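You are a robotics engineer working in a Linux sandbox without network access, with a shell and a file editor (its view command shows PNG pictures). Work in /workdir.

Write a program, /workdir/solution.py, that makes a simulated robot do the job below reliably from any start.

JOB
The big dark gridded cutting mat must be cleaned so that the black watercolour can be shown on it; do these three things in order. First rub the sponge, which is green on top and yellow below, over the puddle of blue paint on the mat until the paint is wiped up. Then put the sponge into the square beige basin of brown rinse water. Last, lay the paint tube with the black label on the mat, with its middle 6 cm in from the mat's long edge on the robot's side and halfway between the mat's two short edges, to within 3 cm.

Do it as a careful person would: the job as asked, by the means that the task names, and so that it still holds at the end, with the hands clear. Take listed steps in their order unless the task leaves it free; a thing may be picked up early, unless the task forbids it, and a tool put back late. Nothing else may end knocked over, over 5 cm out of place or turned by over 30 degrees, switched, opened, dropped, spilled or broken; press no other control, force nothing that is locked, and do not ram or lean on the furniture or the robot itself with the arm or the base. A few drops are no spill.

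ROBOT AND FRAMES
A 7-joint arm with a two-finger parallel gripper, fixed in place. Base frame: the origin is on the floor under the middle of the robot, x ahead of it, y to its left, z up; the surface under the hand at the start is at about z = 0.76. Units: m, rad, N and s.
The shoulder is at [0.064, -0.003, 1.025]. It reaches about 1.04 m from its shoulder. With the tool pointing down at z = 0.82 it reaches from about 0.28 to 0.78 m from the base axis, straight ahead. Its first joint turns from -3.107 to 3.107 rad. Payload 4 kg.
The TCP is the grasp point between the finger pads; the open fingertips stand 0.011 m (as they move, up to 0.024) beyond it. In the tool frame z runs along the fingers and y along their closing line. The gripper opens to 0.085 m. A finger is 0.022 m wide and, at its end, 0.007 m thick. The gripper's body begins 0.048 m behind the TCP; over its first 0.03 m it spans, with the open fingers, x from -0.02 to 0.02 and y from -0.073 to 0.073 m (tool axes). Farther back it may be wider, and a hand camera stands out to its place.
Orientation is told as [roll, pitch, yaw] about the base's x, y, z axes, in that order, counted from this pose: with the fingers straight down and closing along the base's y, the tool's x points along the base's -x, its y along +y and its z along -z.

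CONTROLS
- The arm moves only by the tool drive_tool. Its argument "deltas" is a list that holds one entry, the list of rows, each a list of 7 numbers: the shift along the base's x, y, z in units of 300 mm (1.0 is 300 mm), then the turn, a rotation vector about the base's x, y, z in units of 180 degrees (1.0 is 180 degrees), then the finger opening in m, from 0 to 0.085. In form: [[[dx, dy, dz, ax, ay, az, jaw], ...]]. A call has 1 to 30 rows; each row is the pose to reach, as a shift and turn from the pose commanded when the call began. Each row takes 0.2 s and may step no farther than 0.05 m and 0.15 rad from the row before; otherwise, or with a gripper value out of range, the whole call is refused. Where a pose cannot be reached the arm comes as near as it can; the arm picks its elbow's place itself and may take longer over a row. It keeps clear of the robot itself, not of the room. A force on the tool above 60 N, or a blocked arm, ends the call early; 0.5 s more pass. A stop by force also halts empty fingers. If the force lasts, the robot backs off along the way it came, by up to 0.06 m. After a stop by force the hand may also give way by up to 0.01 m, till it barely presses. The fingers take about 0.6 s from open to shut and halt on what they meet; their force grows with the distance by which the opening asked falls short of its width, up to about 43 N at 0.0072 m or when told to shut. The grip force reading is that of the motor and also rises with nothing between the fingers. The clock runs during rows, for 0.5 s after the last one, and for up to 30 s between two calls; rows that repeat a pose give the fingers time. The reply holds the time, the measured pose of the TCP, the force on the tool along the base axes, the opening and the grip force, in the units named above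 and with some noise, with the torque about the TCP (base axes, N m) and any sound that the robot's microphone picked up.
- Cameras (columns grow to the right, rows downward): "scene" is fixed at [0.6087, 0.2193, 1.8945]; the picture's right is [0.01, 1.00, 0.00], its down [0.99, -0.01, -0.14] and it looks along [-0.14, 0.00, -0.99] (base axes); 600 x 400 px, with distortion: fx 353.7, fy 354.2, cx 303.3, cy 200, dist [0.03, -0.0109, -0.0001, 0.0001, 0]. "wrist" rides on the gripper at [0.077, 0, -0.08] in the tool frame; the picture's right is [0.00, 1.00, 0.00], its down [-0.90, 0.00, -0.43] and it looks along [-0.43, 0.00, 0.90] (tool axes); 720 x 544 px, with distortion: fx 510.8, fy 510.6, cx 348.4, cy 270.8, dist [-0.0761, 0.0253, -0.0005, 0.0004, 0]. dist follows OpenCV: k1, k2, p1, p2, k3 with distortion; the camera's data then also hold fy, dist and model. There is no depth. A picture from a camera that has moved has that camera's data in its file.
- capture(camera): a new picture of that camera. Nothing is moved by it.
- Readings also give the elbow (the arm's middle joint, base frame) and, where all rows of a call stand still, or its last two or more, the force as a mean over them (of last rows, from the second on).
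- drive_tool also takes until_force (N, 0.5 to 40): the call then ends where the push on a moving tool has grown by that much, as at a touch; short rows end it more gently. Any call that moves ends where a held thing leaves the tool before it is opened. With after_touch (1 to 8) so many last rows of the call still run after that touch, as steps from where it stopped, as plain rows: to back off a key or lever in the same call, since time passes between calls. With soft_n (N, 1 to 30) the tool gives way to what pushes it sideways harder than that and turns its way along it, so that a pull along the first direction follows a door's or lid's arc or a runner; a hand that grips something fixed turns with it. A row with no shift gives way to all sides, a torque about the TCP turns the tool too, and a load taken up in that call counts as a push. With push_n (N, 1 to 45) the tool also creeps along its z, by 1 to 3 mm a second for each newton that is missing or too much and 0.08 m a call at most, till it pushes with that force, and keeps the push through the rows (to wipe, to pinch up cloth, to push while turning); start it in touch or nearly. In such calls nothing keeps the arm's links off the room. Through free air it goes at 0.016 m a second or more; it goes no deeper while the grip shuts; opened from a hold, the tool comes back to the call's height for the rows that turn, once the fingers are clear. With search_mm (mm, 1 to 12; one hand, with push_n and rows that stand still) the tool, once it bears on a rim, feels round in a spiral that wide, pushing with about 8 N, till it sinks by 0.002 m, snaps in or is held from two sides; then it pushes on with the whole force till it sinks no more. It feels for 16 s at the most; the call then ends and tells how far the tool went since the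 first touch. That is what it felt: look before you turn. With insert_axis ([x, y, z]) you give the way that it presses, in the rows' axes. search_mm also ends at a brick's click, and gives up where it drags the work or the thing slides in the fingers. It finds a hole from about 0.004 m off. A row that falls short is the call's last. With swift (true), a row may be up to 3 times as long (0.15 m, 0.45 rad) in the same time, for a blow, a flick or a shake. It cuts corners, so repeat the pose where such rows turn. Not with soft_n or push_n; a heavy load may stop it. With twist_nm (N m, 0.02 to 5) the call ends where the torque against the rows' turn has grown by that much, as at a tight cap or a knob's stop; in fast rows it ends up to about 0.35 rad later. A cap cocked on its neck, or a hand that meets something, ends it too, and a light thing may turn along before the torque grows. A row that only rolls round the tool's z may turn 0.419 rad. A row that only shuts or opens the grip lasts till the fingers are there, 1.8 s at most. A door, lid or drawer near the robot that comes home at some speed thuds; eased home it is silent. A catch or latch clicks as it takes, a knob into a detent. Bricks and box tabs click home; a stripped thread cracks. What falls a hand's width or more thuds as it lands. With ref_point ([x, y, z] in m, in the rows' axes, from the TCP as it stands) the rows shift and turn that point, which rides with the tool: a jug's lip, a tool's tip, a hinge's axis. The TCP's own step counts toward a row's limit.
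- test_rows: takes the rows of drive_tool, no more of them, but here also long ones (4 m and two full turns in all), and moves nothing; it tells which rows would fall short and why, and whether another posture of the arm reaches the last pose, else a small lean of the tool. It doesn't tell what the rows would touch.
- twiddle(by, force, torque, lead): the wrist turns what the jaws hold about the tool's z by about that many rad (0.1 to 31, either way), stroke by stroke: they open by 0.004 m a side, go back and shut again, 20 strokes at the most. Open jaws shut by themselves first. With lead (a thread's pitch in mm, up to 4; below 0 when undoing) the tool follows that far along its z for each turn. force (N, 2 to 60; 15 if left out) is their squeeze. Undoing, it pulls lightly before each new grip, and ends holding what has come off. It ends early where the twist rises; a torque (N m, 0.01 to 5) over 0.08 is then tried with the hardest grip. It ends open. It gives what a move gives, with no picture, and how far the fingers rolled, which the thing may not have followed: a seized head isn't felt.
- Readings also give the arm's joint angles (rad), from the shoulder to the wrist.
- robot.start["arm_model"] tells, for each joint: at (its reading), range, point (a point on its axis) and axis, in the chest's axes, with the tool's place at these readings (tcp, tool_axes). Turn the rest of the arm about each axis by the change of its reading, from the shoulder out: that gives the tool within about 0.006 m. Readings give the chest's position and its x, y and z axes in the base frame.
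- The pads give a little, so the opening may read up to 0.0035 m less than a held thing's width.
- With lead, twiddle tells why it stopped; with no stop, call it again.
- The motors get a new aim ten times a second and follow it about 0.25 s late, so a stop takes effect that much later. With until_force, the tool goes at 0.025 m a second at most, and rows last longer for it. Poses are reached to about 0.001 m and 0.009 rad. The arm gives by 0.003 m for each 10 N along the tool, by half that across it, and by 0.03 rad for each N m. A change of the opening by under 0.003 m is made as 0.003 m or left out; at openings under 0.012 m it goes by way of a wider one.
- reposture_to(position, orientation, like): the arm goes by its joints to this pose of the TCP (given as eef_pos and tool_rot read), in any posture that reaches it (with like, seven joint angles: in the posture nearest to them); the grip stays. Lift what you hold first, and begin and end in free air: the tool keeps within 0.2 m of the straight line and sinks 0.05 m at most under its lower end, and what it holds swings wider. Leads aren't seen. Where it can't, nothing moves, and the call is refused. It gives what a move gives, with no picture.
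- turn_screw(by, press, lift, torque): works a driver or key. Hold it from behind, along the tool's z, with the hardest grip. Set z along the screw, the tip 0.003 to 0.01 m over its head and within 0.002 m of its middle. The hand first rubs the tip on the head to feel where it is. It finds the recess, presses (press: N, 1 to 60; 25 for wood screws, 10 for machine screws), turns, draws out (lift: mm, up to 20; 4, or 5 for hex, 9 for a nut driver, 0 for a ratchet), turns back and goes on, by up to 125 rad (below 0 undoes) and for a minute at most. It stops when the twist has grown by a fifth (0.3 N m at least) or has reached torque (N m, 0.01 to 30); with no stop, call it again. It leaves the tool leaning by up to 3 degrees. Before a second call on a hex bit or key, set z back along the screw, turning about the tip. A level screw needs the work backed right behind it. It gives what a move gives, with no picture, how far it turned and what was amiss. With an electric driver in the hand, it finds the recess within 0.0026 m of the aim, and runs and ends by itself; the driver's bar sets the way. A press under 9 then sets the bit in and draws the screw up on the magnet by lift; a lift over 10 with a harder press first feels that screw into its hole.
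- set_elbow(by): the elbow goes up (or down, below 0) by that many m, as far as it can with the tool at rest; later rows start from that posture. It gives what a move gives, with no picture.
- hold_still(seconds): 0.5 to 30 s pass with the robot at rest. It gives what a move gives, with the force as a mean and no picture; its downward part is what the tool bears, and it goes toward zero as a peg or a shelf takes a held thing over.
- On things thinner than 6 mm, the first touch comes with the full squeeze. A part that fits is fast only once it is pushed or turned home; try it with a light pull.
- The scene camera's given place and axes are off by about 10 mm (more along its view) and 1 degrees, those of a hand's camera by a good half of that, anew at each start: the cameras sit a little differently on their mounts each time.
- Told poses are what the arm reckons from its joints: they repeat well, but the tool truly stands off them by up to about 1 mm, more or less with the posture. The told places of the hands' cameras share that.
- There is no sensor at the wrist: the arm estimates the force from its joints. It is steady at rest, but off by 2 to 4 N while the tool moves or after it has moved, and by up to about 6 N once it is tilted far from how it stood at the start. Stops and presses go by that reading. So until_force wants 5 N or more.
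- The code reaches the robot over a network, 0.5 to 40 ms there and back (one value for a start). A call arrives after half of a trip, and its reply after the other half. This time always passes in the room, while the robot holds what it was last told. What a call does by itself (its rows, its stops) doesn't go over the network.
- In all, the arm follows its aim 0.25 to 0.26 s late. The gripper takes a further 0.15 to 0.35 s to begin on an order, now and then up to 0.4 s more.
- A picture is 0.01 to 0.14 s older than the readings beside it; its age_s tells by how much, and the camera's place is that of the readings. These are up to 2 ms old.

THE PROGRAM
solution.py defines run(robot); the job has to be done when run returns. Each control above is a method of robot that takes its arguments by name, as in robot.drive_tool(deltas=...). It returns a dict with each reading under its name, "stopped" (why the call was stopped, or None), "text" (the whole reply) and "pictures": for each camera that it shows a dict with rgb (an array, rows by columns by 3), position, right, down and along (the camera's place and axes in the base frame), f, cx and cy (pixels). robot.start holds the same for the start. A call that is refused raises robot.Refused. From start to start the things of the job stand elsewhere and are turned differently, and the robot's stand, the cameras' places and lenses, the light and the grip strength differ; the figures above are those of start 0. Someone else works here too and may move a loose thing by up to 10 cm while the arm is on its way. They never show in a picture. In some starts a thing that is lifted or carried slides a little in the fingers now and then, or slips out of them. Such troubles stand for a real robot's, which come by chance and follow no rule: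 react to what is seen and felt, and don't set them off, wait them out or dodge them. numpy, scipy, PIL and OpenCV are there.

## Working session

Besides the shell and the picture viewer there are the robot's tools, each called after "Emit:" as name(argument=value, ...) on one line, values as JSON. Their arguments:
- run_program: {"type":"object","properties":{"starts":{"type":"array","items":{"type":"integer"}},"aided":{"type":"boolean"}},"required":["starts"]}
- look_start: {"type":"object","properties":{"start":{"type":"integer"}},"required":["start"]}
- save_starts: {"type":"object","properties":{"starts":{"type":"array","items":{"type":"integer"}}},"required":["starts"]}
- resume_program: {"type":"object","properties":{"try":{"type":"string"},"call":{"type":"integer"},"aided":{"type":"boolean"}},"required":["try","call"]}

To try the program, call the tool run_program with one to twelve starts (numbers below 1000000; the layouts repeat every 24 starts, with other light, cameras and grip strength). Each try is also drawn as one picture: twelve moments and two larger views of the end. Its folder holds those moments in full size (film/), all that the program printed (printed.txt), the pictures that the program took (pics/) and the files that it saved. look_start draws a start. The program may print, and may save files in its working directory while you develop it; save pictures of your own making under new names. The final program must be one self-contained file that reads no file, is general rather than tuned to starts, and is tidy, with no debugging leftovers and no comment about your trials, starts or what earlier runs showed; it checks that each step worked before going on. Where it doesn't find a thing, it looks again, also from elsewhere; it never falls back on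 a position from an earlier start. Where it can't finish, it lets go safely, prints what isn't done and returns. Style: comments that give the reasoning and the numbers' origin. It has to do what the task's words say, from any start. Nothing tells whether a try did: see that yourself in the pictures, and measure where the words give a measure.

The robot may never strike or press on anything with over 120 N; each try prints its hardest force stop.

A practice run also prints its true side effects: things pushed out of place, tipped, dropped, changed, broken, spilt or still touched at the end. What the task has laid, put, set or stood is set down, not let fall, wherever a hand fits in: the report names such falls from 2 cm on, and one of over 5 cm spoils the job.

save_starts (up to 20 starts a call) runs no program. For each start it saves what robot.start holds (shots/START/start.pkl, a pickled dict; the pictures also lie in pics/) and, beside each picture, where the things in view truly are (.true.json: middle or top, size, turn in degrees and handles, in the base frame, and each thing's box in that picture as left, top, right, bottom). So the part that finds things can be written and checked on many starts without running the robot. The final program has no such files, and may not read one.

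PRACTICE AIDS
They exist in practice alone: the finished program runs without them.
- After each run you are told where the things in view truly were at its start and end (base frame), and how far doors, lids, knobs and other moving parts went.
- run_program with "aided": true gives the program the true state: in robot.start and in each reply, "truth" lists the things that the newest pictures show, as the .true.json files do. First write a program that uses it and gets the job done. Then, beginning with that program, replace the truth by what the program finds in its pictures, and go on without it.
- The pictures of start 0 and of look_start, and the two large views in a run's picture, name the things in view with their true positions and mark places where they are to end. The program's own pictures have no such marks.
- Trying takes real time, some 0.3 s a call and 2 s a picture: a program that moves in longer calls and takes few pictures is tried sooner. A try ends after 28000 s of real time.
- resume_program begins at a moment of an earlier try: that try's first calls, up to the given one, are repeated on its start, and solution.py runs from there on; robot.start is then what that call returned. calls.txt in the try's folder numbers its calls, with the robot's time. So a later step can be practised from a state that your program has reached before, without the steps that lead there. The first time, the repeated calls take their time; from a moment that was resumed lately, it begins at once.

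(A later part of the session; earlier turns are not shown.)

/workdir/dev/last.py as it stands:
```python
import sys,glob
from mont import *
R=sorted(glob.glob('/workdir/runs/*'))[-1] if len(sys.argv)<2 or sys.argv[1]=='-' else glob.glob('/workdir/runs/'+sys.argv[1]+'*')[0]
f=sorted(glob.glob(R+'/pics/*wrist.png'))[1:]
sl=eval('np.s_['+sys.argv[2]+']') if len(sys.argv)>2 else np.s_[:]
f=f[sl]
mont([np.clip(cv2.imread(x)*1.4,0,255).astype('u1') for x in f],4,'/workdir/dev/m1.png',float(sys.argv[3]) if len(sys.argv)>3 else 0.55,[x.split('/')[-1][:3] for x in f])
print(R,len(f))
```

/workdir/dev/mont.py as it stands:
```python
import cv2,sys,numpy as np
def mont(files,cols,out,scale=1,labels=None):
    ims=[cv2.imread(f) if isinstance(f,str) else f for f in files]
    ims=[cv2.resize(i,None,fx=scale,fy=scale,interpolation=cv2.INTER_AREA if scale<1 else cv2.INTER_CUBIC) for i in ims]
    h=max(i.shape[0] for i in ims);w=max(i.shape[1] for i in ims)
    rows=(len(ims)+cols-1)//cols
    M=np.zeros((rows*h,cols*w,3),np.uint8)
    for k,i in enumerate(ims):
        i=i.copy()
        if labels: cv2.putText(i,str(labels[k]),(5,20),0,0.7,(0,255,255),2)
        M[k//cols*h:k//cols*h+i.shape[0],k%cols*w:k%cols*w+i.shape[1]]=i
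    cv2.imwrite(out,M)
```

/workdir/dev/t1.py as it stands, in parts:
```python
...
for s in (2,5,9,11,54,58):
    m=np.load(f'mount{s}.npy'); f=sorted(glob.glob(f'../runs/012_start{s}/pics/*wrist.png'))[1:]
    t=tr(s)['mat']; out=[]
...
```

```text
truly, at the end (base frame, m): sponge middle [0.657, -0.035, 0.782]; brush basin middle [0.649, -0.013, 0.8], turned 123.0 degrees; black paint tube middle [0.507, 0.436, 0.766], turned -47.0 degrees; cutting mat top [0.601, 0.531, 0.762], turned -45.0 degrees; tube cap middle [0.533, 0.461, 0.77], turned -47.0 degrees; tube cap middle [0.264, 0.54, 0.768], turned -25.0 degrees; white paint tube middle [0.249, 0.507, 0.764], turned -25.0 degrees; dotted tape patch middle [0.726, 0.679, 0.762], turned -45.0 degrees; dotted tape strip middle [0.802, 0.586, 0.762], turned -45.0 degrees; watercolour set lid middle [0.82, 0.219, 0.779], turned to -0.0 degrees (shut 0.0, open 184.0); pocket watercolour set middle [0.82, 0.22, 0.768], turned -41.0 degrees
truly, parts that move: watercolour set lid turns from 0 (shut) to 184 (open) degrees: -0 at the start, -0 to -0 on the way, -0 at the end
] F[0.1, -1.2, 2.2] w0.0486/4.3 {sponge [0.661, -0.029, 0.813] 0.831 rel[0, -1, 26]}
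  #42 drive(3) t83 [0.6573, -0.0323, 0.8381] F[-1.4, -0.8, 1.7] w0.0689/0.1 {sponge [0.657, -0.035, 0.782] 0.798 rel[-13, 2, 54]} {brush  [0.649, -0.013, 0.8] (123.0, 0) rel[-4, -21, 38]}
  #43 drive(6) t85 [0.6566, -0.0322, 0.9106] F[-1.2, 0.6, 0.6] w0.0689/0.1
  #44 drive(2) t86 [0.6214, -0.0345, 0.976] F[-1.6, 1.2, -0.1] w0.0689/0.0
  #45 pic
  sponge_in_basin F(0.6499 -0.0153 123 s1.02) -> True  [0.0s]
> lay_tube 
  > pick black tube 
    #46 drive(3) t88 [0.6213, -0.034, 0.9762] F[-0.6, -0.1, 0.2] w0.0851/0.0
    #47 drive(14) t92 [0.2957, 0.3998, 0.9264] F[-0.7, -0.9, 1.3] w0.0851/0.0
    #48 pic
    find_tube [0.3173, 0.4275] 0.0500 -> F(0.3173 0.4278 48 s1.72)  [1.0s]
    grasp_pose black tube F(0.3173 0.4278 48 s1.72) -> ([0.3159, 0.4262, 0.787], rly[0, 8, -132])  [0.0s]
    #49 drive(3) t94 [0.3162, 0.4257, 0.8473] F[-1.7, 0.3, 2.1] w0.0851/0.1
    #50 pic
    find_tube [0.3173, 0.4278] 0.0150 -> F(0.3170 0.4278 46 s1.73)  [0.9s]
    #51 drive(4) t97 [0.3154, 0.4258, 0.8077] F[-1.0, -1.0, 0.5] w0.0403/0.0
    #52 drive(5) t99 [0.3152, 0.4263, 0.7869] F[0.5, 0.3, 1.5] w0.0403/0.1
    #53 drive(3) t101 [0.3153, 0.4262, 0.7869] F[0.5, 0.2, 1.5] w0.0164/17.2
    #54 drive(5) t102 [0.3156, 0.4263, 0.8277] F[-1.0, -0.4, -0.1] w0.0164/16.9 {black  [0.317, 0.429, 0.806] (-43.0, 85) rel[0, -1, 22]}
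    holds_tube  -> True  [0.0s]
  #55 drive(5) t104 [0.5051, 0.4341, 0.8245] F[-2.3, -0.2, -0.2] w0.0164/16.9 {black  [0.507, 0.437, 0.802] (-46.0, 85) rel[0, -1, 23]}
  #56 pic
  holds_tube  -> True  [0.0s]
  > set_down [0.5048, 0.4341, 0.789] rly[0, 8, -136]
    #57 drive(1) t104 [0.5051, 0.4337, 0.8245] F[-1.3, -1.1, -0.6] w0.0164/17.1
    #58 drive(8) t107 [0.505, 0.4336, 0.7893] F[0.1, -0.1, 0.3] w0.0164/17.1 {black  [0.507, 0.436, 0.767] (-46.0, 85) rel[0, 0, 23]}
    #59 drive(3) t108 [0.5051, 0.4337, 0.7894] F[0.0, -0.6, 1.1] w0.0403/0.0
    #60 drive(4) t110 [0.5051, 0.4341, 0.8494] F[-0.9, -0.6, 0.3] w0.0403/0.1
  #61 drive(3) t111 [0.5042, 0.4338, 0.9102] F[-0.4, -0.5, -0.6] w0.0403/0.0
  #62 drive(3) t112 [0.5042, 0.4339, 0.9101] F[-0.3, -0.5, -0.7] w0.0851/0.1
  #63 drive(3) t114 [0.4807, 0.4117, 0.9258] F[-0.3, 0.3, 0.7] w0.0851/0.1
  #64 pic
  find_tube [0.5063, 0.4356] 0.0500 -> F(0.5080 0.4332 46 s1.44)  [1.1s]
Done: paint wiped up, sponge in the basin, black tube on the mat.
> let_go 
  #65 drive(2) t116 [0.4804, 0.412, 0.9608] F[-0.2, -0.4, -0.1] w0.0851/0.1

start 11: the program ran to its end; ended at 117 s after 68 calls; force stops 0; side effects: none; picture: runs/014_start11/film.png
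truly, at the start (base frame, m): sponge middle [0.216, 0.317, 0.776]; brush basin middle [0.531, 0.144, 0.8], turned 176.0 degrees; black paint tube middle [0.281, 0.465, 0.764], turned -45.0 degrees; cutting mat top [0.565, 0.566, 0.762], turned -45.0 degrees; tube cap middle [0.306, 0.49, 0.768], turned -45.0 degrees; white paint tube middle [0.213, 0.543, 0.764], turned -25.0 degrees
truly, at the end (base frame, m): sponge middle [0.56, 0.141, 0.79]; brush basin middle [0.534, 0.143, 0.8], turned 177.0 degrees; black paint tube middle [0.472, 0.471, 0.766], turned -42.0 degrees; cutting mat top [0.565, 0.566, 0.762], turned -45.0 degrees; tube cap middle [0.496, 0.498, 0.77], turned -42.0 degrees; white paint tube middle [0.213, 0.543, 0.764], turned -25.0 degrees; dotted tape patch middle [0.691, 0.714, 0.762], turned -45.0 degrees; dotted tape strip middle [0.767, 0.621, 0.762], turned -45.0 degrees; watercolour set lid middle [0.784, 0.255, 0.779], turned to -0.0 degrees (shut 0.0, open 184.0); pocket watercolour set middle [0.785, 0.255, 0.768], turned -41.0 degrees
truly, parts that move: watercolour set lid turns from 0 (shut) to 184 (open) degrees: -0 at the start, -0 to -0 on the way, -0 at the end
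{sponge [0.56, 0.141, 0.797] 0.813 rel[-3, 5, 41]} {brush  [0.534, 0.143, 0.8] (177.0, 0) rel[-2, -21, 38]}
  #46 drive(6) t85 [0.555, 0.1355, 0.9099] F[0.6, 0.3, 1.1] w0.0680/0.1
  #47 drive(2) t86 [0.5359, 0.1062, 0.976] F[0.3, -0.1, 0.5] w0.0680/0.1 {sponge [0.56, 0.141, 0.795] 0.811}
  #48 pic
  sponge_in_basin F(0.5372 0.1398 177 s1.13) -> True  [0.0s]
> lay_tube 
  > pick black tube 
    #49 drive(3) t89 [0.5361, 0.1066, 0.9756] F[1.0, 0.0, 1.5] w0.0848/0.1 {sponge [0.56, 0.141, 0.79] 0.806}
    #50 drive(11) t92 [0.262, 0.4362, 0.9252] F[1.2, 0.8, 0.1] w0.0848/0.0
    #51 pic
    find_tube [0.2833, 0.4629] 0.0500 -> F(0.2816 0.4624 48 s1.90)  [1.4s]
    grasp_pose black tube F(0.2816 0.4624 48 s1.90) -> ([0.2802, 0.4609, 0.787], rly[0, 8, -132])  [0.0s]
    #52 drive(3) t94 [0.2804, 0.4608, 0.8458] F[-0.1, -1.3, 0.5] w0.0848/0.0
    #53 pic
    find_tube [0.2816, 0.4624] 0.0150 -> F(0.2814 0.4624 46 s1.90)  [1.1s]
    #54 drive(4) t97 [0.2799, 0.4615, 0.8063] F[-0.7, 0.1, -0.1] w0.0405/0.1
    #55 drive(5) t98 [0.2799, 0.4606, 0.7865] F[0.6, -0.2, 0.7] w0.0405/0.0
    #56 drive(3) t100 [0.2799, 0.4606, 0.7866] F[0.1, -0.9, 0.3] w0.0164/32.0 {black  [0.282, 0.463, 0.765] (-43.0, 85) rel[0, 0, 22]}
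    #57 drive(5) t102 [0.2802, 0.4613, 0.8264] F[0.4, 0.3, -0.4] w0.0164/32.1 {black  [0.282, 0.464, 0.805] (-43.0, 85) rel[0, 0, 22]}
    holds_tube  -> True  [0.0s]
  #58 drive(5) t104 [0.4693, 0.4698, 0.8233] F[0.9, 0.1, -1.2] w0.0164/32.5 {black  [0.471, 0.472, 0.802] (-42.0, 85) rel[0, 0, 21]}
  #59 pic
  holds_tube  -> True  [0.0s]
  > set_down [0.47, 0.4691, 0.789] rly[0, 8, -131]
    #60 drive(1) t106 [0.4702, 0.4698, 0.8234] F[-0.4, -0.5, 0.0] w0.0164/31.9
    #61 drive(8) t108 [0.4695, 0.4691, 0.7887] F[-0.6, 0.2, 0.9] w0.0164/32.7 {black  [0.471, 0.472, 0.767] (-42.0, 85) rel[0, -1, 22]}
    #62 drive(3) t109 [0.4694, 0.4691, 0.7887] F[-0.8, 0.4, 0.6] w0.0400/0.1 {black  [0.472, 0.471, 0.766] (-42.0, 84) rel[0, 1, 23]}
    #63 drive(4) t110 [0.4702, 0.4688, 0.8488] F[0.1, 0.2, -0.6] w0.0400/0.0
  #64 drive(3) t112 [0.4699, 0.4693, 0.9104] F[0.7, -0.9, -0.2] w0.0400/0.1
  #65 drive(3) t114 [0.4698, 0.4695, 0.9091] F[0.5, -0.1, -0.1] w0.0853/0.0
  #66 drive(3) t115 [0.4484, 0.4446, 0.9254] F[1.1, -0.4, 0.8] w0.0853/0.0
  #67 pic
  find_tube [0.4714, 0.4707] 0.0500 -> F(0.4750 0.4683 51 s1.71)  [1.2s]
Done: paint wiped up, sponge in the basin, black tube on the mat.
> let_go 
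  #68 drive(2) t117 [0.4487, 0.4446, 0.959] F[1.7, 0.2, -0.2] w0.0853/0.1

start 12: the program ran to its end; ended at 131 s after 75 calls; force stops 0; side effects: none; picture: runs/014_start12/film.png
truly, at the start (base frame, m): sponge middle [0.425, 0.279, 0.776]; brush basin middle [0.602, 0.079, 0.8], turned 95.0 degrees; black paint tube middle [0.316, 0.5, 0.764], turned -45.0 degrees; cutting mat top [0.601, 0.601, 0.762], turned -45.0 degrees
truly, at the end (base frame, m): sponge middle [0.602, 0.061, 0.782]; brush basin middle [0.601, 0.082, 0.8], turned 94.0 degrees; black paint tube middle [0.508, 0.506, 0.766], turned -40.0 degrees; cutting mat top [0.601, 0.601, 0.762], turned -45.0 degrees; tube cap middle [0.531, 0.533, 0.77], turned -40.0 degrees; white paint tube middle [0.249, 0.578, 0.764], turned -25.0 degrees; dotted tape strip middle [0.802, 0.657, 0.762], turned -45.0 degrees; dotted tape patch middle [0.726, 0.75, 0.762], turned -45.0 degrees; watercolour set lid middle [0.82, 0.29, 0.779], turned to -0.0 degrees (shut 0.0, open 184.0)
truly, parts that move: watercolour set lid turns from 0 (shut) to 184 (open) degrees: -0 at the start, -0 to -0 on the way, -0 at the end
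3] 0.831 rel[-1, 0, 25]}
  #52 drive(3) t98 [0.5996, 0.0611, 0.8376] F[0.2, -0.5, -1.8] w0.0684/0.1 {sponge [0.602, 0.061, 0.782] 0.798 rel[-9, 0, 55]} {brush  [0.601, 0.082, 0.8] (94.0, 0) rel[-5, -21, 37]}
  #53 drive(6) t100 [0.5996, 0.0608, 0.9099] F[-0.7, -0.4, -0.9] w0.0684/0.1
  #54 drive(2) t101 [0.5677, 0.0752, 0.9755] F[-2.0, -1.2, -0.1] w0.0684/0.1
  #55 pic
  sponge_in_basin F(0.6014 0.0789 94 s0.89) -> True  [0.0s]
> lay_tube 
  > pick black tube 
    #56 drive(3) t103 [0.5679, 0.0752, 0.9755] F[-1.9, -1.4, -0.1] w0.0851/0.1
    #57 drive(13) t107 [0.2977, 0.4704, 0.9266] F[-1.1, 0.6, -0.8] w0.0851/0.1
    #58 pic
    find_tube [0.3176, 0.4977] 0.0500 -> F(0.3167 0.4977 46 s1.99)  [1.2s]
    grasp_pose black tube F(0.3167 0.4977 46 s1.99) -> ([0.3153, 0.4962, 0.787], rly[0, 8, -133])  [0.0s]
    #59 drive(3) t110 [0.315, 0.4967, 0.8471] F[0.1, -1.4, -2.5] w0.0851/0.1
    #60 pic
    find_tube [0.3167, 0.4977] 0.0150 -> F(0.3174 0.4977 46 s1.87)  [0.9s]
    #61 drive(4) t113 [0.3147, 0.4962, 0.8074] F[0.2, -0.1, -0.8] w0.0405/0.1
    #62 drive(5) t114 [0.3152, 0.4959, 0.7869] F[0.5, -1.5, -1.3] w0.0405/0.0
    #63 drive(3) t116 [0.3152, 0.4958, 0.7869] F[0.7, -1.3, -1.3] w0.0163/19.8 {black  [0.318, 0.499, 0.765] (-42.0, 85) rel[1, 0, 22]}
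    #64 drive(5) t118 [0.3153, 0.4961, 0.8276] F[-0.2, -0.8, -2.2] w0.0163/19.7 {black  [0.317, 0.499, 0.806] (-42.0, 85) rel[0, -1, 22]}
    holds_tube  -> True  [0.0s]
  #65 drive(5) t119 [0.5054, 0.5031, 0.8233] F[-0.4, 0.7, -1.2] w0.0163/19.7 {black  [0.507, 0.506, 0.801] (-40.0, 85) rel[0, -1, 23]}
  #66 pic
  holds_tube  -> True  [0.0s]
  > set_down [0.5054, 0.5034, 0.789] rly[0, 8, -131]
    #67 drive(1) t120 [0.5055, 0.5029, 0.8241] F[-0.6, 0.4, -1.7] w0.0163/19.7
    #68 drive(8) t122 [0.5054, 0.5035, 0.789] F[0.4, -0.1, -0.3] w0.0163/19.4 {black  [0.508, 0.507, 0.767] (-40.0, 85) rel[1, 0, 22]}
    #69 drive(3) t124 [0.5054, 0.5036, 0.7891] F[0.3, -0.2, -0.1] w0.0405/0.1
    #70 drive(4) t125 [0.5054, 0.5035, 0.849] F[-0.9, -1.7, -1.4] w0.0405/0.0
  #71 drive(3) t126 [0.5054, 0.5031, 0.9104] F[0.0, -1.5, -3.2] w0.0405/0.0
  #72 drive(3) t128 [0.5055, 0.5031, 0.9103] F[0.2, -1.3, -3.1] w0.0851/0.0
  #73 drive(3) t129 [0.4845, 0.4803, 0.926] F[0.2, -0.1, -0.3] w0.0851/0.2
  #74 pic
  find_tube [0.5068, 0.505] 0.0500 -> F(0.5096 0.5033 51 s1.72)  [1.0s]
Done: paint wiped up, sponge in the basin, black tube on the mat.
> let_go 
  #75 drive(2) t131 [0.4846, 0.479, 0.9605] F[0.9, -1.0, -1.8] w0.0851/0.0
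```

```bash
cd /workdir; python3 dev/last.py 014_start6 7: 0.5; sed -n '30,78p' runs/014_start6/printed.txt | cut -c1-200
```

```text
/workdir/runs/014_start6 15
    #18 drive(6) t45 [0.3412, 0.2002, 0.9256] F[-0.3, -0.4, 1.3] w0.0853/0.0
    #19 pic
    find_sponge [0.369, 0.2206] 0.0500 -> F(0.3683 0.2199 36 s0.91)  [0.3s]
    grasp_pose sponge F(0.3683 0.2199 36 s0.91) -> ([0.3658, 0.2181, 0.795], rly[0, 12, -144])  [0.0s]
    #20 drive(4) t46 [0.3659, 0.2176, 0.8551] F[-0.1, 0.1, 1.5] w0.0853/0.0
    #21 pic
    find_sponge [0.3683, 0.2199] 0.0150 -> F(0.3690 0.2206 36 s0.91)  [0.5s]
    #22 drive(4) t48 [0.3656, 0.2182, 0.815] F[0.2, -0.5, 1.2] w0.0803/0.0
    #23 drive(5) t50 [0.3657, 0.2178, 0.7949] F[-0.7, 0.6, 0.3] w0.0803/0.0
    #24 drive(3) t51 [0.3653, 0.2181, 0.7965] F[-1.1, 0.1, 3.6] w0.0489/5.9
    #25 drive(5) t53 [0.3654, 0.2173, 0.835] F[0.3, 0.6, 1.1] w0.0484/4.1 {sponge [0.369, 0.22, 0.81] 0.828 rel[-1, 0, 25]}
    #26 pic
    sponge_reach  -> 0.0530  [0.0s]
    holds_sponge  -> True  [0.0s]
  > rub arr(2218, 2) -0.0010
    #27 drive(13) t56 [0.4996, 0.4975, 0.8248] F[0.2, -0.8, 0.3] w0.0484/4.1 {sponge [0.503, 0.501, 0.8] 0.818 rel[0, 0, 25]}
    #28 pic
    sponge_reach  -> 0.0540  [0.0s]
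    holds_sponge  -> True  [0.0s]
    #29 drive(4) t58 [0.5002, 0.498, 0.799] F[-0.5, 0.0, 4.6] w0.0489/5.4 {sponge [0.503, 0.501, 0.778] 0.794 rel[0, 0, 21]}
    #30 drive(30) t64 [0.4865, 0.4833, 0.7988] F[1.2, 3.8, 3.8] w0.0489/5.5 {sponge [0.49, 0.489, 0.778] 0.796 rel[2, -1, 22]}
    #31 drive(11) t67 [0.5017, 0.4941, 0.7979] F[-0.4, -3.3, 4.2] w0.0489/5.8 {sponge [0.505, 0.495, 0.778] 0.795 rel[-1, 2, 20]}
    #32 drive(3) t68 [0.4997, 0.4968, 0.8248] F[-0.4, 0.2, -0.7] w0.0484/4.3 {sponge [0.503, 0.5, 0.8] 0.818 rel[-1, 0, 25]}
    #33 pic
    sponge_reach  -> 0.0540  [0.0s]
    holds_sponge  -> True  [0.0s]
  #34 drive(3) t69 [0.4324, 0.4229, 0.8661] F[0.4, 0.3, 0.9] w0.0484/4.4 {sponge [0.435, 0.427, 0.841] 0.859 rel[-1, -1, 26]}
  #35 pic
  #36 drive(2) t70 [0.4582, 0.4535, 0.8655] F[0.5, 0.6, 0.4] w0.0484/4.5 {sponge [0.461, 0.457, 0.841] 0.858 rel[-1, 0, 25]}
  #37 pic
  paint_left  -> []  [0.1s]
> rinse 
  release_pose  -> ([0.5607, 0.2011, 0.838], rly[0, 12, 134])  [0.0s]
  #38 drive(14) t74 [0.5601, 0.2, 0.9203] F[-1.0, -0.9, -0.8] w0.0484/4.3 {sponge [0.563, 0.197, 0.896] 0.913 rel[-1, 0, 25]}
  #39 pic
  sponge_reach  -> 0.0540  [0.0s]
  holds_sponge  -> True  [0.0s]
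  #40 pic
  find_basin [0.5759, 0.2112] 0.0300 -> F(0.5752 0.2105 45 s0.93)  [0.8s]
  #41 drive(11) t78 [0.5604, 0.2009, 0.838] F[1.1, 0.5, 0.3] w0.0484/4.1 {sponge [0.564, 0.198, 0.813] 0.831 rel[-1, -1, 25]}
  #42 drive(3) t80 [0.5604, 0.2008, 0.838] F[0.7, -0.2, 0.1] w0.0684/0.0 {sponge [0.557, 0.198, 0.782] 0.798 rel[-12, 5, 55]} {brush  [0.577, 0.213, 0.8] (44.0, 0) rel[-5, -20, 38]}
  #43 drive(6) t82 [0.5604, 0.2012, 0.9107] F[-0.3, 0.2, -0.8] w0.0684/0.0
  #44 drive(2) t83 [0.5525, 0.2349, 0.9762] F[-0.9, 0.0, 0.6] w0.0684/0.0
  #45 pic
  sponge_in_basin F(0.5759 0.2112 43 s0.93) -> True  [0.0s]
> lay_tube 
  > pick black tube 
    #46 drive(3) t84 [0.5525, 0.235, 0.9762] F[-0.9, -0.3, 1.2] w0.0853/0.1
    #47 drive(12) t87 [0.3663, 0.4012, 0.9258] F[-0.6, -0.1, 0.6] w0.0853/0.1
```

View /workdir/dev/m1.png

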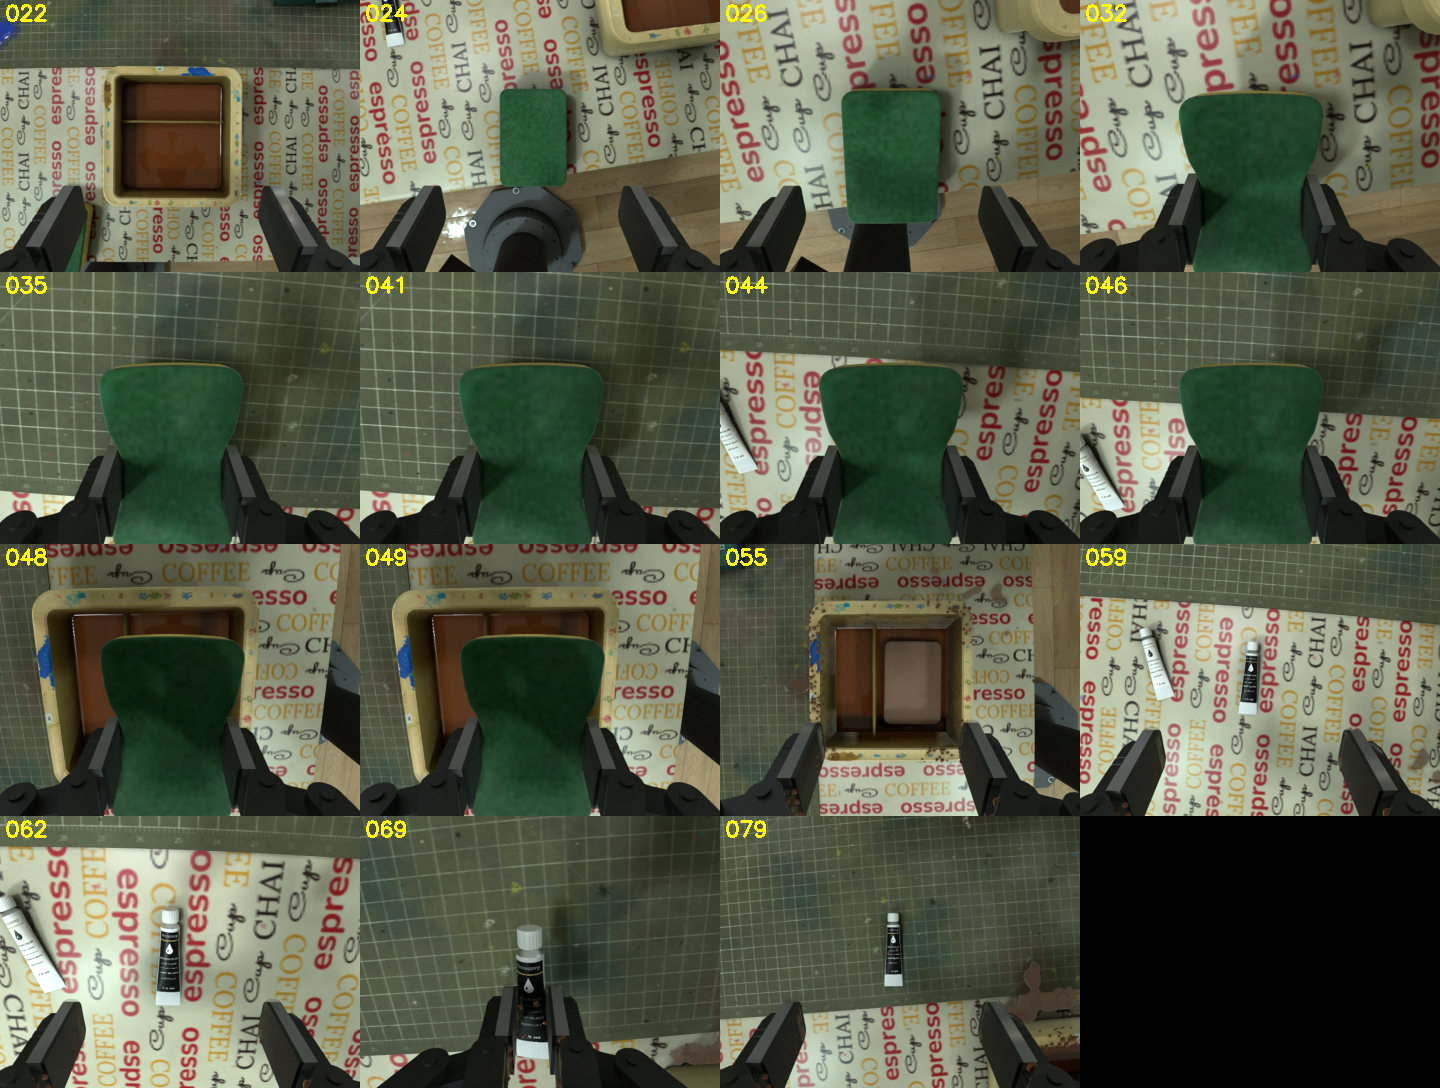

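View /workdir/runs/014_start6/film.png

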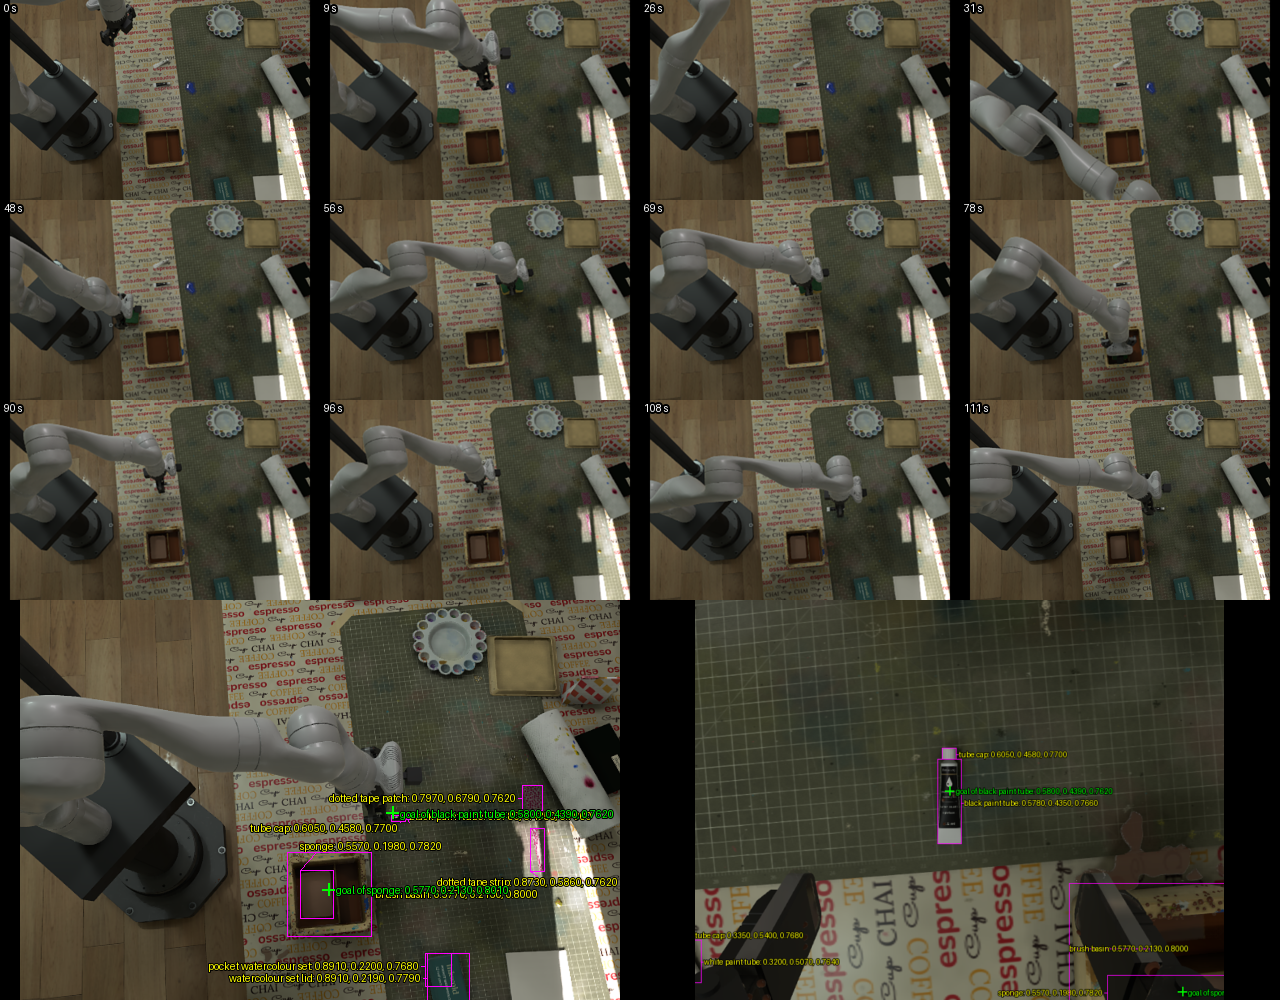

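```bash
cd /workdir/dev; cat > after.py <<'E'
import sys,glob,re
from mont import *
ims=[];lab=[]
for R in sorted(glob.glob('/workdir/runs/%s*'%sys.argv[1]),key=lambda r:int(r.split('start')[-1])):
    import os
    L=open(R+'/log.txt' if os.path.exists(R+'/log.txt') else R+'/printed.txt').read().split('\n')
    k=[i for i,l in enumerate(L) if 'sponge_in_basin' in l]
    if not k: continue
    npic=sum(' pic' in l and '#' in l for l in L[:k[-1]])
    f=sorted(glob.glob(R+'/pics/*wrist.png'))[npic]
    im=cv2.imread(f)[40:500,110:610]; ims.append(np.clip(im*1.5,0,255).astype('u1')); lab.append(R.split('start')[-1])
    j=[i for i,l in enumerate(L[:k[-1]]) if 'w0.06' in l or 'w0.07' in l][0]
    print(lab[-1],re.sub(r'F\[.*?\]','',L[j-1])[10:150],'\n    ',re.sub(r'F\[.*?\]','',L[j])[10:190])
mont(ims,4,'m1.png',0.75,lab)
E
python3 after.py 014
```

```text
1 e(11) t85 [0.7143, 0.1305, 0.838]  w0.0488/4.2 {sponge [0.718, 0.133, 0.814] 0.831 rel[-1, 1, 24]} 
     e(3) t87 [0.7141, 0.1302, 0.839]  w0.0688/0.1 {sponge [0.718, 0.132, 0.799] 0.814 rel[-5, 2, 40]}
2 e(11) t93 [0.7454, 0.0659, 0.8383]  w0.0484/2.9 {sponge [0.749, 0.065, 0.813] 0.831 rel[-2, -1, 25]} 
     e(3) t95 [0.7452, 0.0657, 0.8391]  w0.0684/0.0 {sponge [0.743, 0.067, 0.782] 0.798 rel[-14, 0, 55]} {brush  [0.758, 0.082, 0.8] (61.0, 0) rel[-5, -21, 39]}
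3 e(11) t83 [0.6463, 0.1504, 0.8374]  w0.0492/3.9 {sponge [0.648, 0.155, 0.814] 0.831 rel[0, 0, 24]} 
     e(3) t85 [0.6467, 0.1501, 0.8374]  w0.0675/0.0 {sponge [0.637, 0.152, 0.798] 0.814 rel[-10, -10, 38]} {brush  [0.668, 0.147, 0.8] (-21.0, 0) rel[-3, 21, 38]}
4 e(11) t79 [0.4756, 0.1203, 0.8385]  w0.0487/3.6 {sponge [0.475, 0.125, 0.813] 0.831 rel[-1, 0, 26]} 
     e(3) t81 [0.4756, 0.1204, 0.8385]  w0.0689/0.1 {sponge [0.472, 0.123, 0.798] 0.814 rel[-5, -3, 40]}
5 e(11) t79 [0.5822, 0.0596, 0.8377]  w0.0480/4.2 {sponge [0.586, 0.058, 0.813] 0.831 rel[-1, 0, 25]} 
     e(3) t80 [0.5822, 0.0596, 0.8378]  w0.0678/0.1 {sponge [0.579, 0.053, 0.782] 0.798 rel[-13, 8, 54]} {brush  [0.592, 0.078, 0.8] (70.0, 0) rel[-5, -20, 38]}
6 e(11) t78 [0.5604, 0.2009, 0.838]  w0.0484/4.1 {sponge [0.564, 0.198, 0.813] 0.831 rel[-1, -1, 25]} 
     e(3) t80 [0.5604, 0.2008, 0.838]  w0.0684/0.0 {sponge [0.557, 0.198, 0.782] 0.798 rel[-12, 5, 55]} {brush  [0.577, 0.213, 0.8] (44.0, 0) rel[-5, -20, 38]}
7 ponge [0.2492, 0.3033] 0.0150 -> F(0.2506 0.3033 15 s0.93)  [0.3s] 
     ive(4) t55 [0.2461, 0.3023, 0.815]  w0.0799/0.1
8 e(11) t97 [0.5195, 0.0705, 0.8389]  w0.0487/3.8 {sponge [0.522, 0.066, 0.814] 0.831 rel[0, 0, 25]} 
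     e(3) t99 [0.5195, 0.0705, 0.8389]  w0.0688/0.1 {sponge [0.519, 0.07, 0.782] 0.798 rel[-12, 1, 56]} {brush  [0.504, 0.059, 0.8] (-151.0, 0) rel[-5, 19, 39]}
9 ponge [0.5368, 0.3128] 0.0150 -> F(0.5368 0.3135 102 s0.93)  [0.3s] 
     ive(4) t50 [0.5367, 0.3089, 0.8147]  w0.0799/0.2
10 e(11) t82 [0.6573, -0.0323, 0.8381]  w0.0486/4.3 {sponge [0.661, -0.029, 0.813] 0.831 rel[0, -1, 26]} 
     e(3) t83 [0.6573, -0.0323, 0.8381]  w0.0689/0.1 {sponge [0.657, -0.035, 0.782] 0.798 rel[-13, 2, 54]} {brush  [0.649, -0.013, 0.8] (123.0, 0) rel[-4, -21, 38]}
11 ponge [0.2162, 0.3174] 0.0150 -> F(0.2169 0.3174 27 s0.90)  [0.3s] 
     ive(4) t50 [0.2128, 0.3164, 0.8144]  w0.0799/0.1
12 e(11) t97 [0.5991, 0.0603, 0.8374]  w0.0485/3.9 {sponge [0.603, 0.061, 0.813] 0.831 rel[-1, 0, 25]} 
     e(3) t98 [0.5996, 0.0611, 0.8376]  w0.0684/0.1 {sponge [0.602, 0.061, 0.782] 0.798 rel[-9, 0, 55]} {brush  [0.601, 0.082, 0.8] (94.0, 0) rel[-5, -21, 37]}
```

View /workdir/dev/m1.png

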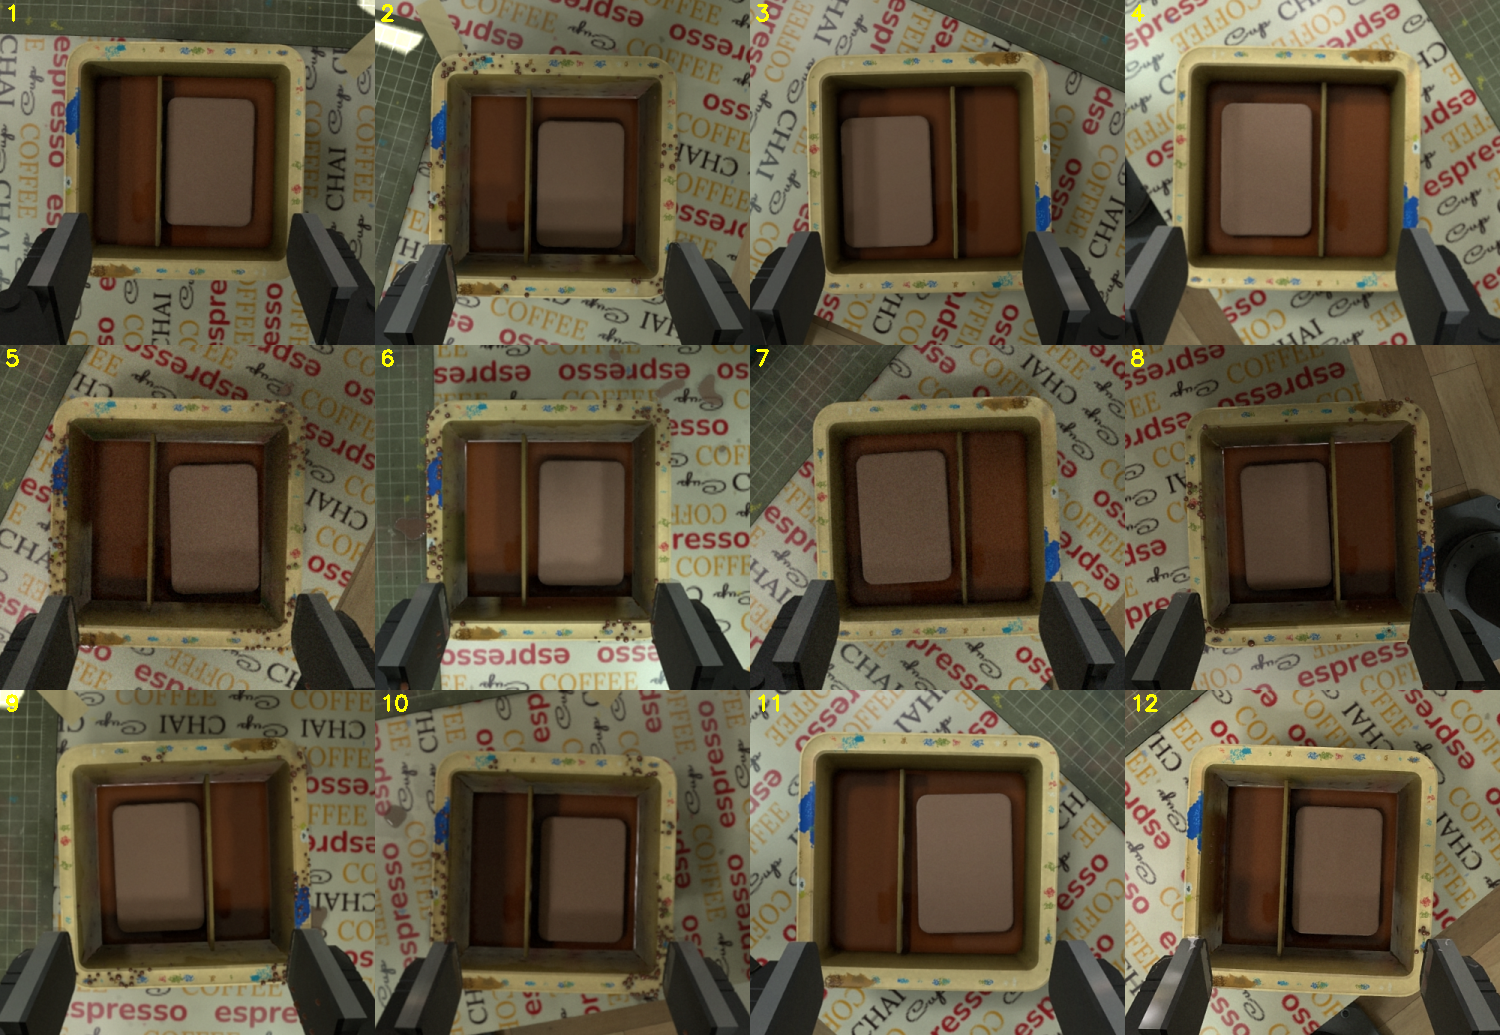

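```bash
cd /workdir; for s in 3 11; do echo == $s; grep -E "find_basin|release_pose" runs/014_start$s/printed.txt | cut -c1-150; done; for s in 2 8 12; do echo == $s; sed -n '/> wipe/,/> rub/p' runs/014_start$s/printed.txt | sed -e 's/F\[[^]]*\]//' | cut -c1-190; done; echo == 4;  sed -n '/> lay_tube/,/set_down/p' runs/014_start4/printed.txt | sed -e 's/F\[[^]]*\]//' | cut -c1-230 | tail -8
```

```text
== 3
  find_basin [0.5028, 0.3904] 0.2200 -> None  [1.1s]
  find_basin [0.6466, 0.2247] 0.2200 -> F(0.6741 0.1433 159 s1.06)  [1.4s]
  find_basin [0.6741, 0.1433] 0.0500 -> F(0.6741 0.1440 159 s0.94)  [1.0s]
  release_pose  -> ([0.6562, 0.1475, 0.838], rly[0, 12, -111])  [0.0s]
  find_basin [0.6741, 0.144] 0.0300 -> F(0.6641 0.1466 159 s1.36)  [1.1s]
  release_pose  -> ([0.6462, 0.1501, 0.838], rly[0, 12, -111])  [0.0s]
  find_basin [0.6641, 0.1466] 0.0300 -> F(0.6648 0.1426 69 s1.30)  [1.0s]
== 11
  find_basin [0.4099, 0.3821] 0.2200 -> None  [1.3s]
  find_basin [0.5521, 0.2165] 0.2200 -> F(0.5319 0.1445 -3 s1.07)  [1.1s]
  find_basin [0.5319, 0.1445] 0.0500 -> F(0.5312 0.1445 -3 s0.98)  [0.9s]
  release_pose  -> ([0.549, 0.1404, 0.838], rly[0, 12, -93])  [0.0s]
  find_basin [0.5312, 0.1445] 0.0300 -> F(0.5372 0.1398 87 s1.13)  [0.9s]
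  release_pose  -> ([0.555, 0.1357, 0.838], rly[0, 12, -93])  [0.0s]
  find_basin [0.5372, 0.1398] 0.0300 -> F(0.5398 0.1391 87 s1.25)  [0.9s]
== 2
> wipe 
  > pick sponge 
    #18 drive(10) t48 [0.4125, 0.2415, 0.9263]  w0.0852/0.0
    #19 pic
    find_sponge [0.4198, 0.2749] 0.0500 -> F(0.4191 0.2742 78 s0.91)  [0.5s]
    grasp_pose sponge F(0.4191 0.2742 78 s0.91) -> ([0.4185, 0.2712, 0.795], rly[0, 12, -102])  [0.0s]
    #20 drive(2) t50 [0.4193, 0.2712, 0.8562]  w0.0852/0.0
    #21 pic
    find_sponge [0.4191, 0.2742] 0.0150 -> F(0.4198 0.2749 78 s0.92)  [0.4s]
    #22 drive(4) t52 [0.4182, 0.2712, 0.8153]  w0.0800/0.0
    #23 drive(5) t53 [0.4187, 0.2714, 0.7956]  w0.0800/0.1
    #24 drive(3) t55 [0.4191, 0.2714, 0.7976]  w0.0488/5.7
    #25 drive(5) t56 [0.4186, 0.2709, 0.8357]  w0.0484/3.6 {sponge [0.419, 0.275, 0.81] 0.828 rel[-1, 0, 26]}
    #26 pic
    sponge_reach  -> 0.0530  [0.0s]
    holds_sponge  -> True  [0.0s]
  > rub arr(2195, 2) -0.0010
== 8
> wipe 
  > pick sponge 
    #18 drive(9) t50 [0.4021, 0.3691, 0.926]  w0.0853/0.1
    #19 pic
    find_sponge [0.4351, 0.3591] 0.0500 -> F(0.4351 0.3598 163 s0.93)  [0.3s]
    grasp_pose sponge F(0.4351 0.3598 163 s0.93) -> ([0.4322, 0.3607, 0.795], rly[0, 12, 163])  [0.0s]
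    #20 drive(2) t52 [0.4315, 0.361, 0.8559]  w0.0853/0.0
    #21 pic
    find_sponge [0.4351, 0.3598] 0.0150 -> F(0.4358 0.3591 162 s0.94)  [0.4s]
    #22 drive(4) t54 [0.4318, 0.3609, 0.8152]  w0.0800/0.0
    #23 drive(5) t56 [0.4316, 0.3611, 0.7955]  w0.0803/0.1
    #24 drive(3) t57 [0.4319, 0.3612, 0.7975]  w0.0493/5.2
    #25 drive(5) t59 [0.4321, 0.3608, 0.8362]  w0.0487/4.6 {sponge [0.436, 0.36, 0.811] 0.829 rel[-1, 0, 25]}
    #26 pic
    sponge_reach  -> 0.0530  [0.0s]
    holds_sponge  -> True  [0.0s]
  > rub arr(2171, 2) -0.0010
== 12
> wipe 
  > pick sponge 
    #18 drive(18) t52 [0.4009, 0.3042, 0.9257]  w0.0851/0.1
    #19 pic
    find_sponge [0.4246, 0.2794] 0.0500 -> F(0.4246 0.2794 134 s0.92)  [0.3s]
    grasp_pose sponge F(0.4246 0.2794 134 s0.92) -> ([0.4224, 0.2817, 0.795], rly[0, 12, 134])  [0.0s]
    #20 drive(2) t53 [0.4222, 0.2827, 0.8554]  w0.0851/0.1
    #21 pic
    find_sponge [0.4246, 0.2794] 0.0150 -> F(0.4260 0.2787 134 s0.92)  [0.3s]
    #22 drive(4) t55 [0.4227, 0.2809, 0.8144]  w0.0800/0.1
    #23 drive(5) t56 [0.423, 0.2816, 0.7947]  w0.0800/0.1
    #24 drive(3) t58 [0.4232, 0.2823, 0.7963]  w0.0488/5.3
    #25 drive(5) t60 [0.4224, 0.2813, 0.8347]  w0.0485/4.3 {sponge [0.425, 0.279, 0.811] 0.828 rel[-2, 0, 24]}
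    #26 pic
    sponge_reach  -> 0.0520  [0.0s]
    holds_sponge  -> True  [0.0s]
  > rub arr(2187, 2) -0.0010
== 4
    #50 pic
    find_tube [0.318, 0.4273] 0.0150 -> F(0.3187 0.4266 46 s1.75)  [1.0s]
    #51 drive(4) t94 [0.3164, 0.4259, 0.8076]  w0.0400/0.0
    #52 drive(5) t95 [0.3162, 0.4261, 0.7875]  w0.0400/0.0
    #53 drive(3) t97 [0.3168, 0.4272, 0.7911]  w0.0112/3.2 {black  [0.317, 0.43, 0.766] (-45.0, 89) rel[-1, -2, 25]}
    #54 drive(5) t98 [0.3163, 0.4254, 0.8094]  w0.0101/0.1 STOP stopped in row 3: the held thing left the tool; the commanded pose is now the measured one {black  [0.318, 0.427, 0.764] (-48.0, 84) rel[-4, 0, 45]}
    holds_tube  -> False  [0.0s]
    > set_down [0.3166, 0.4258, 0.787] rly[0, 8, -133]
```

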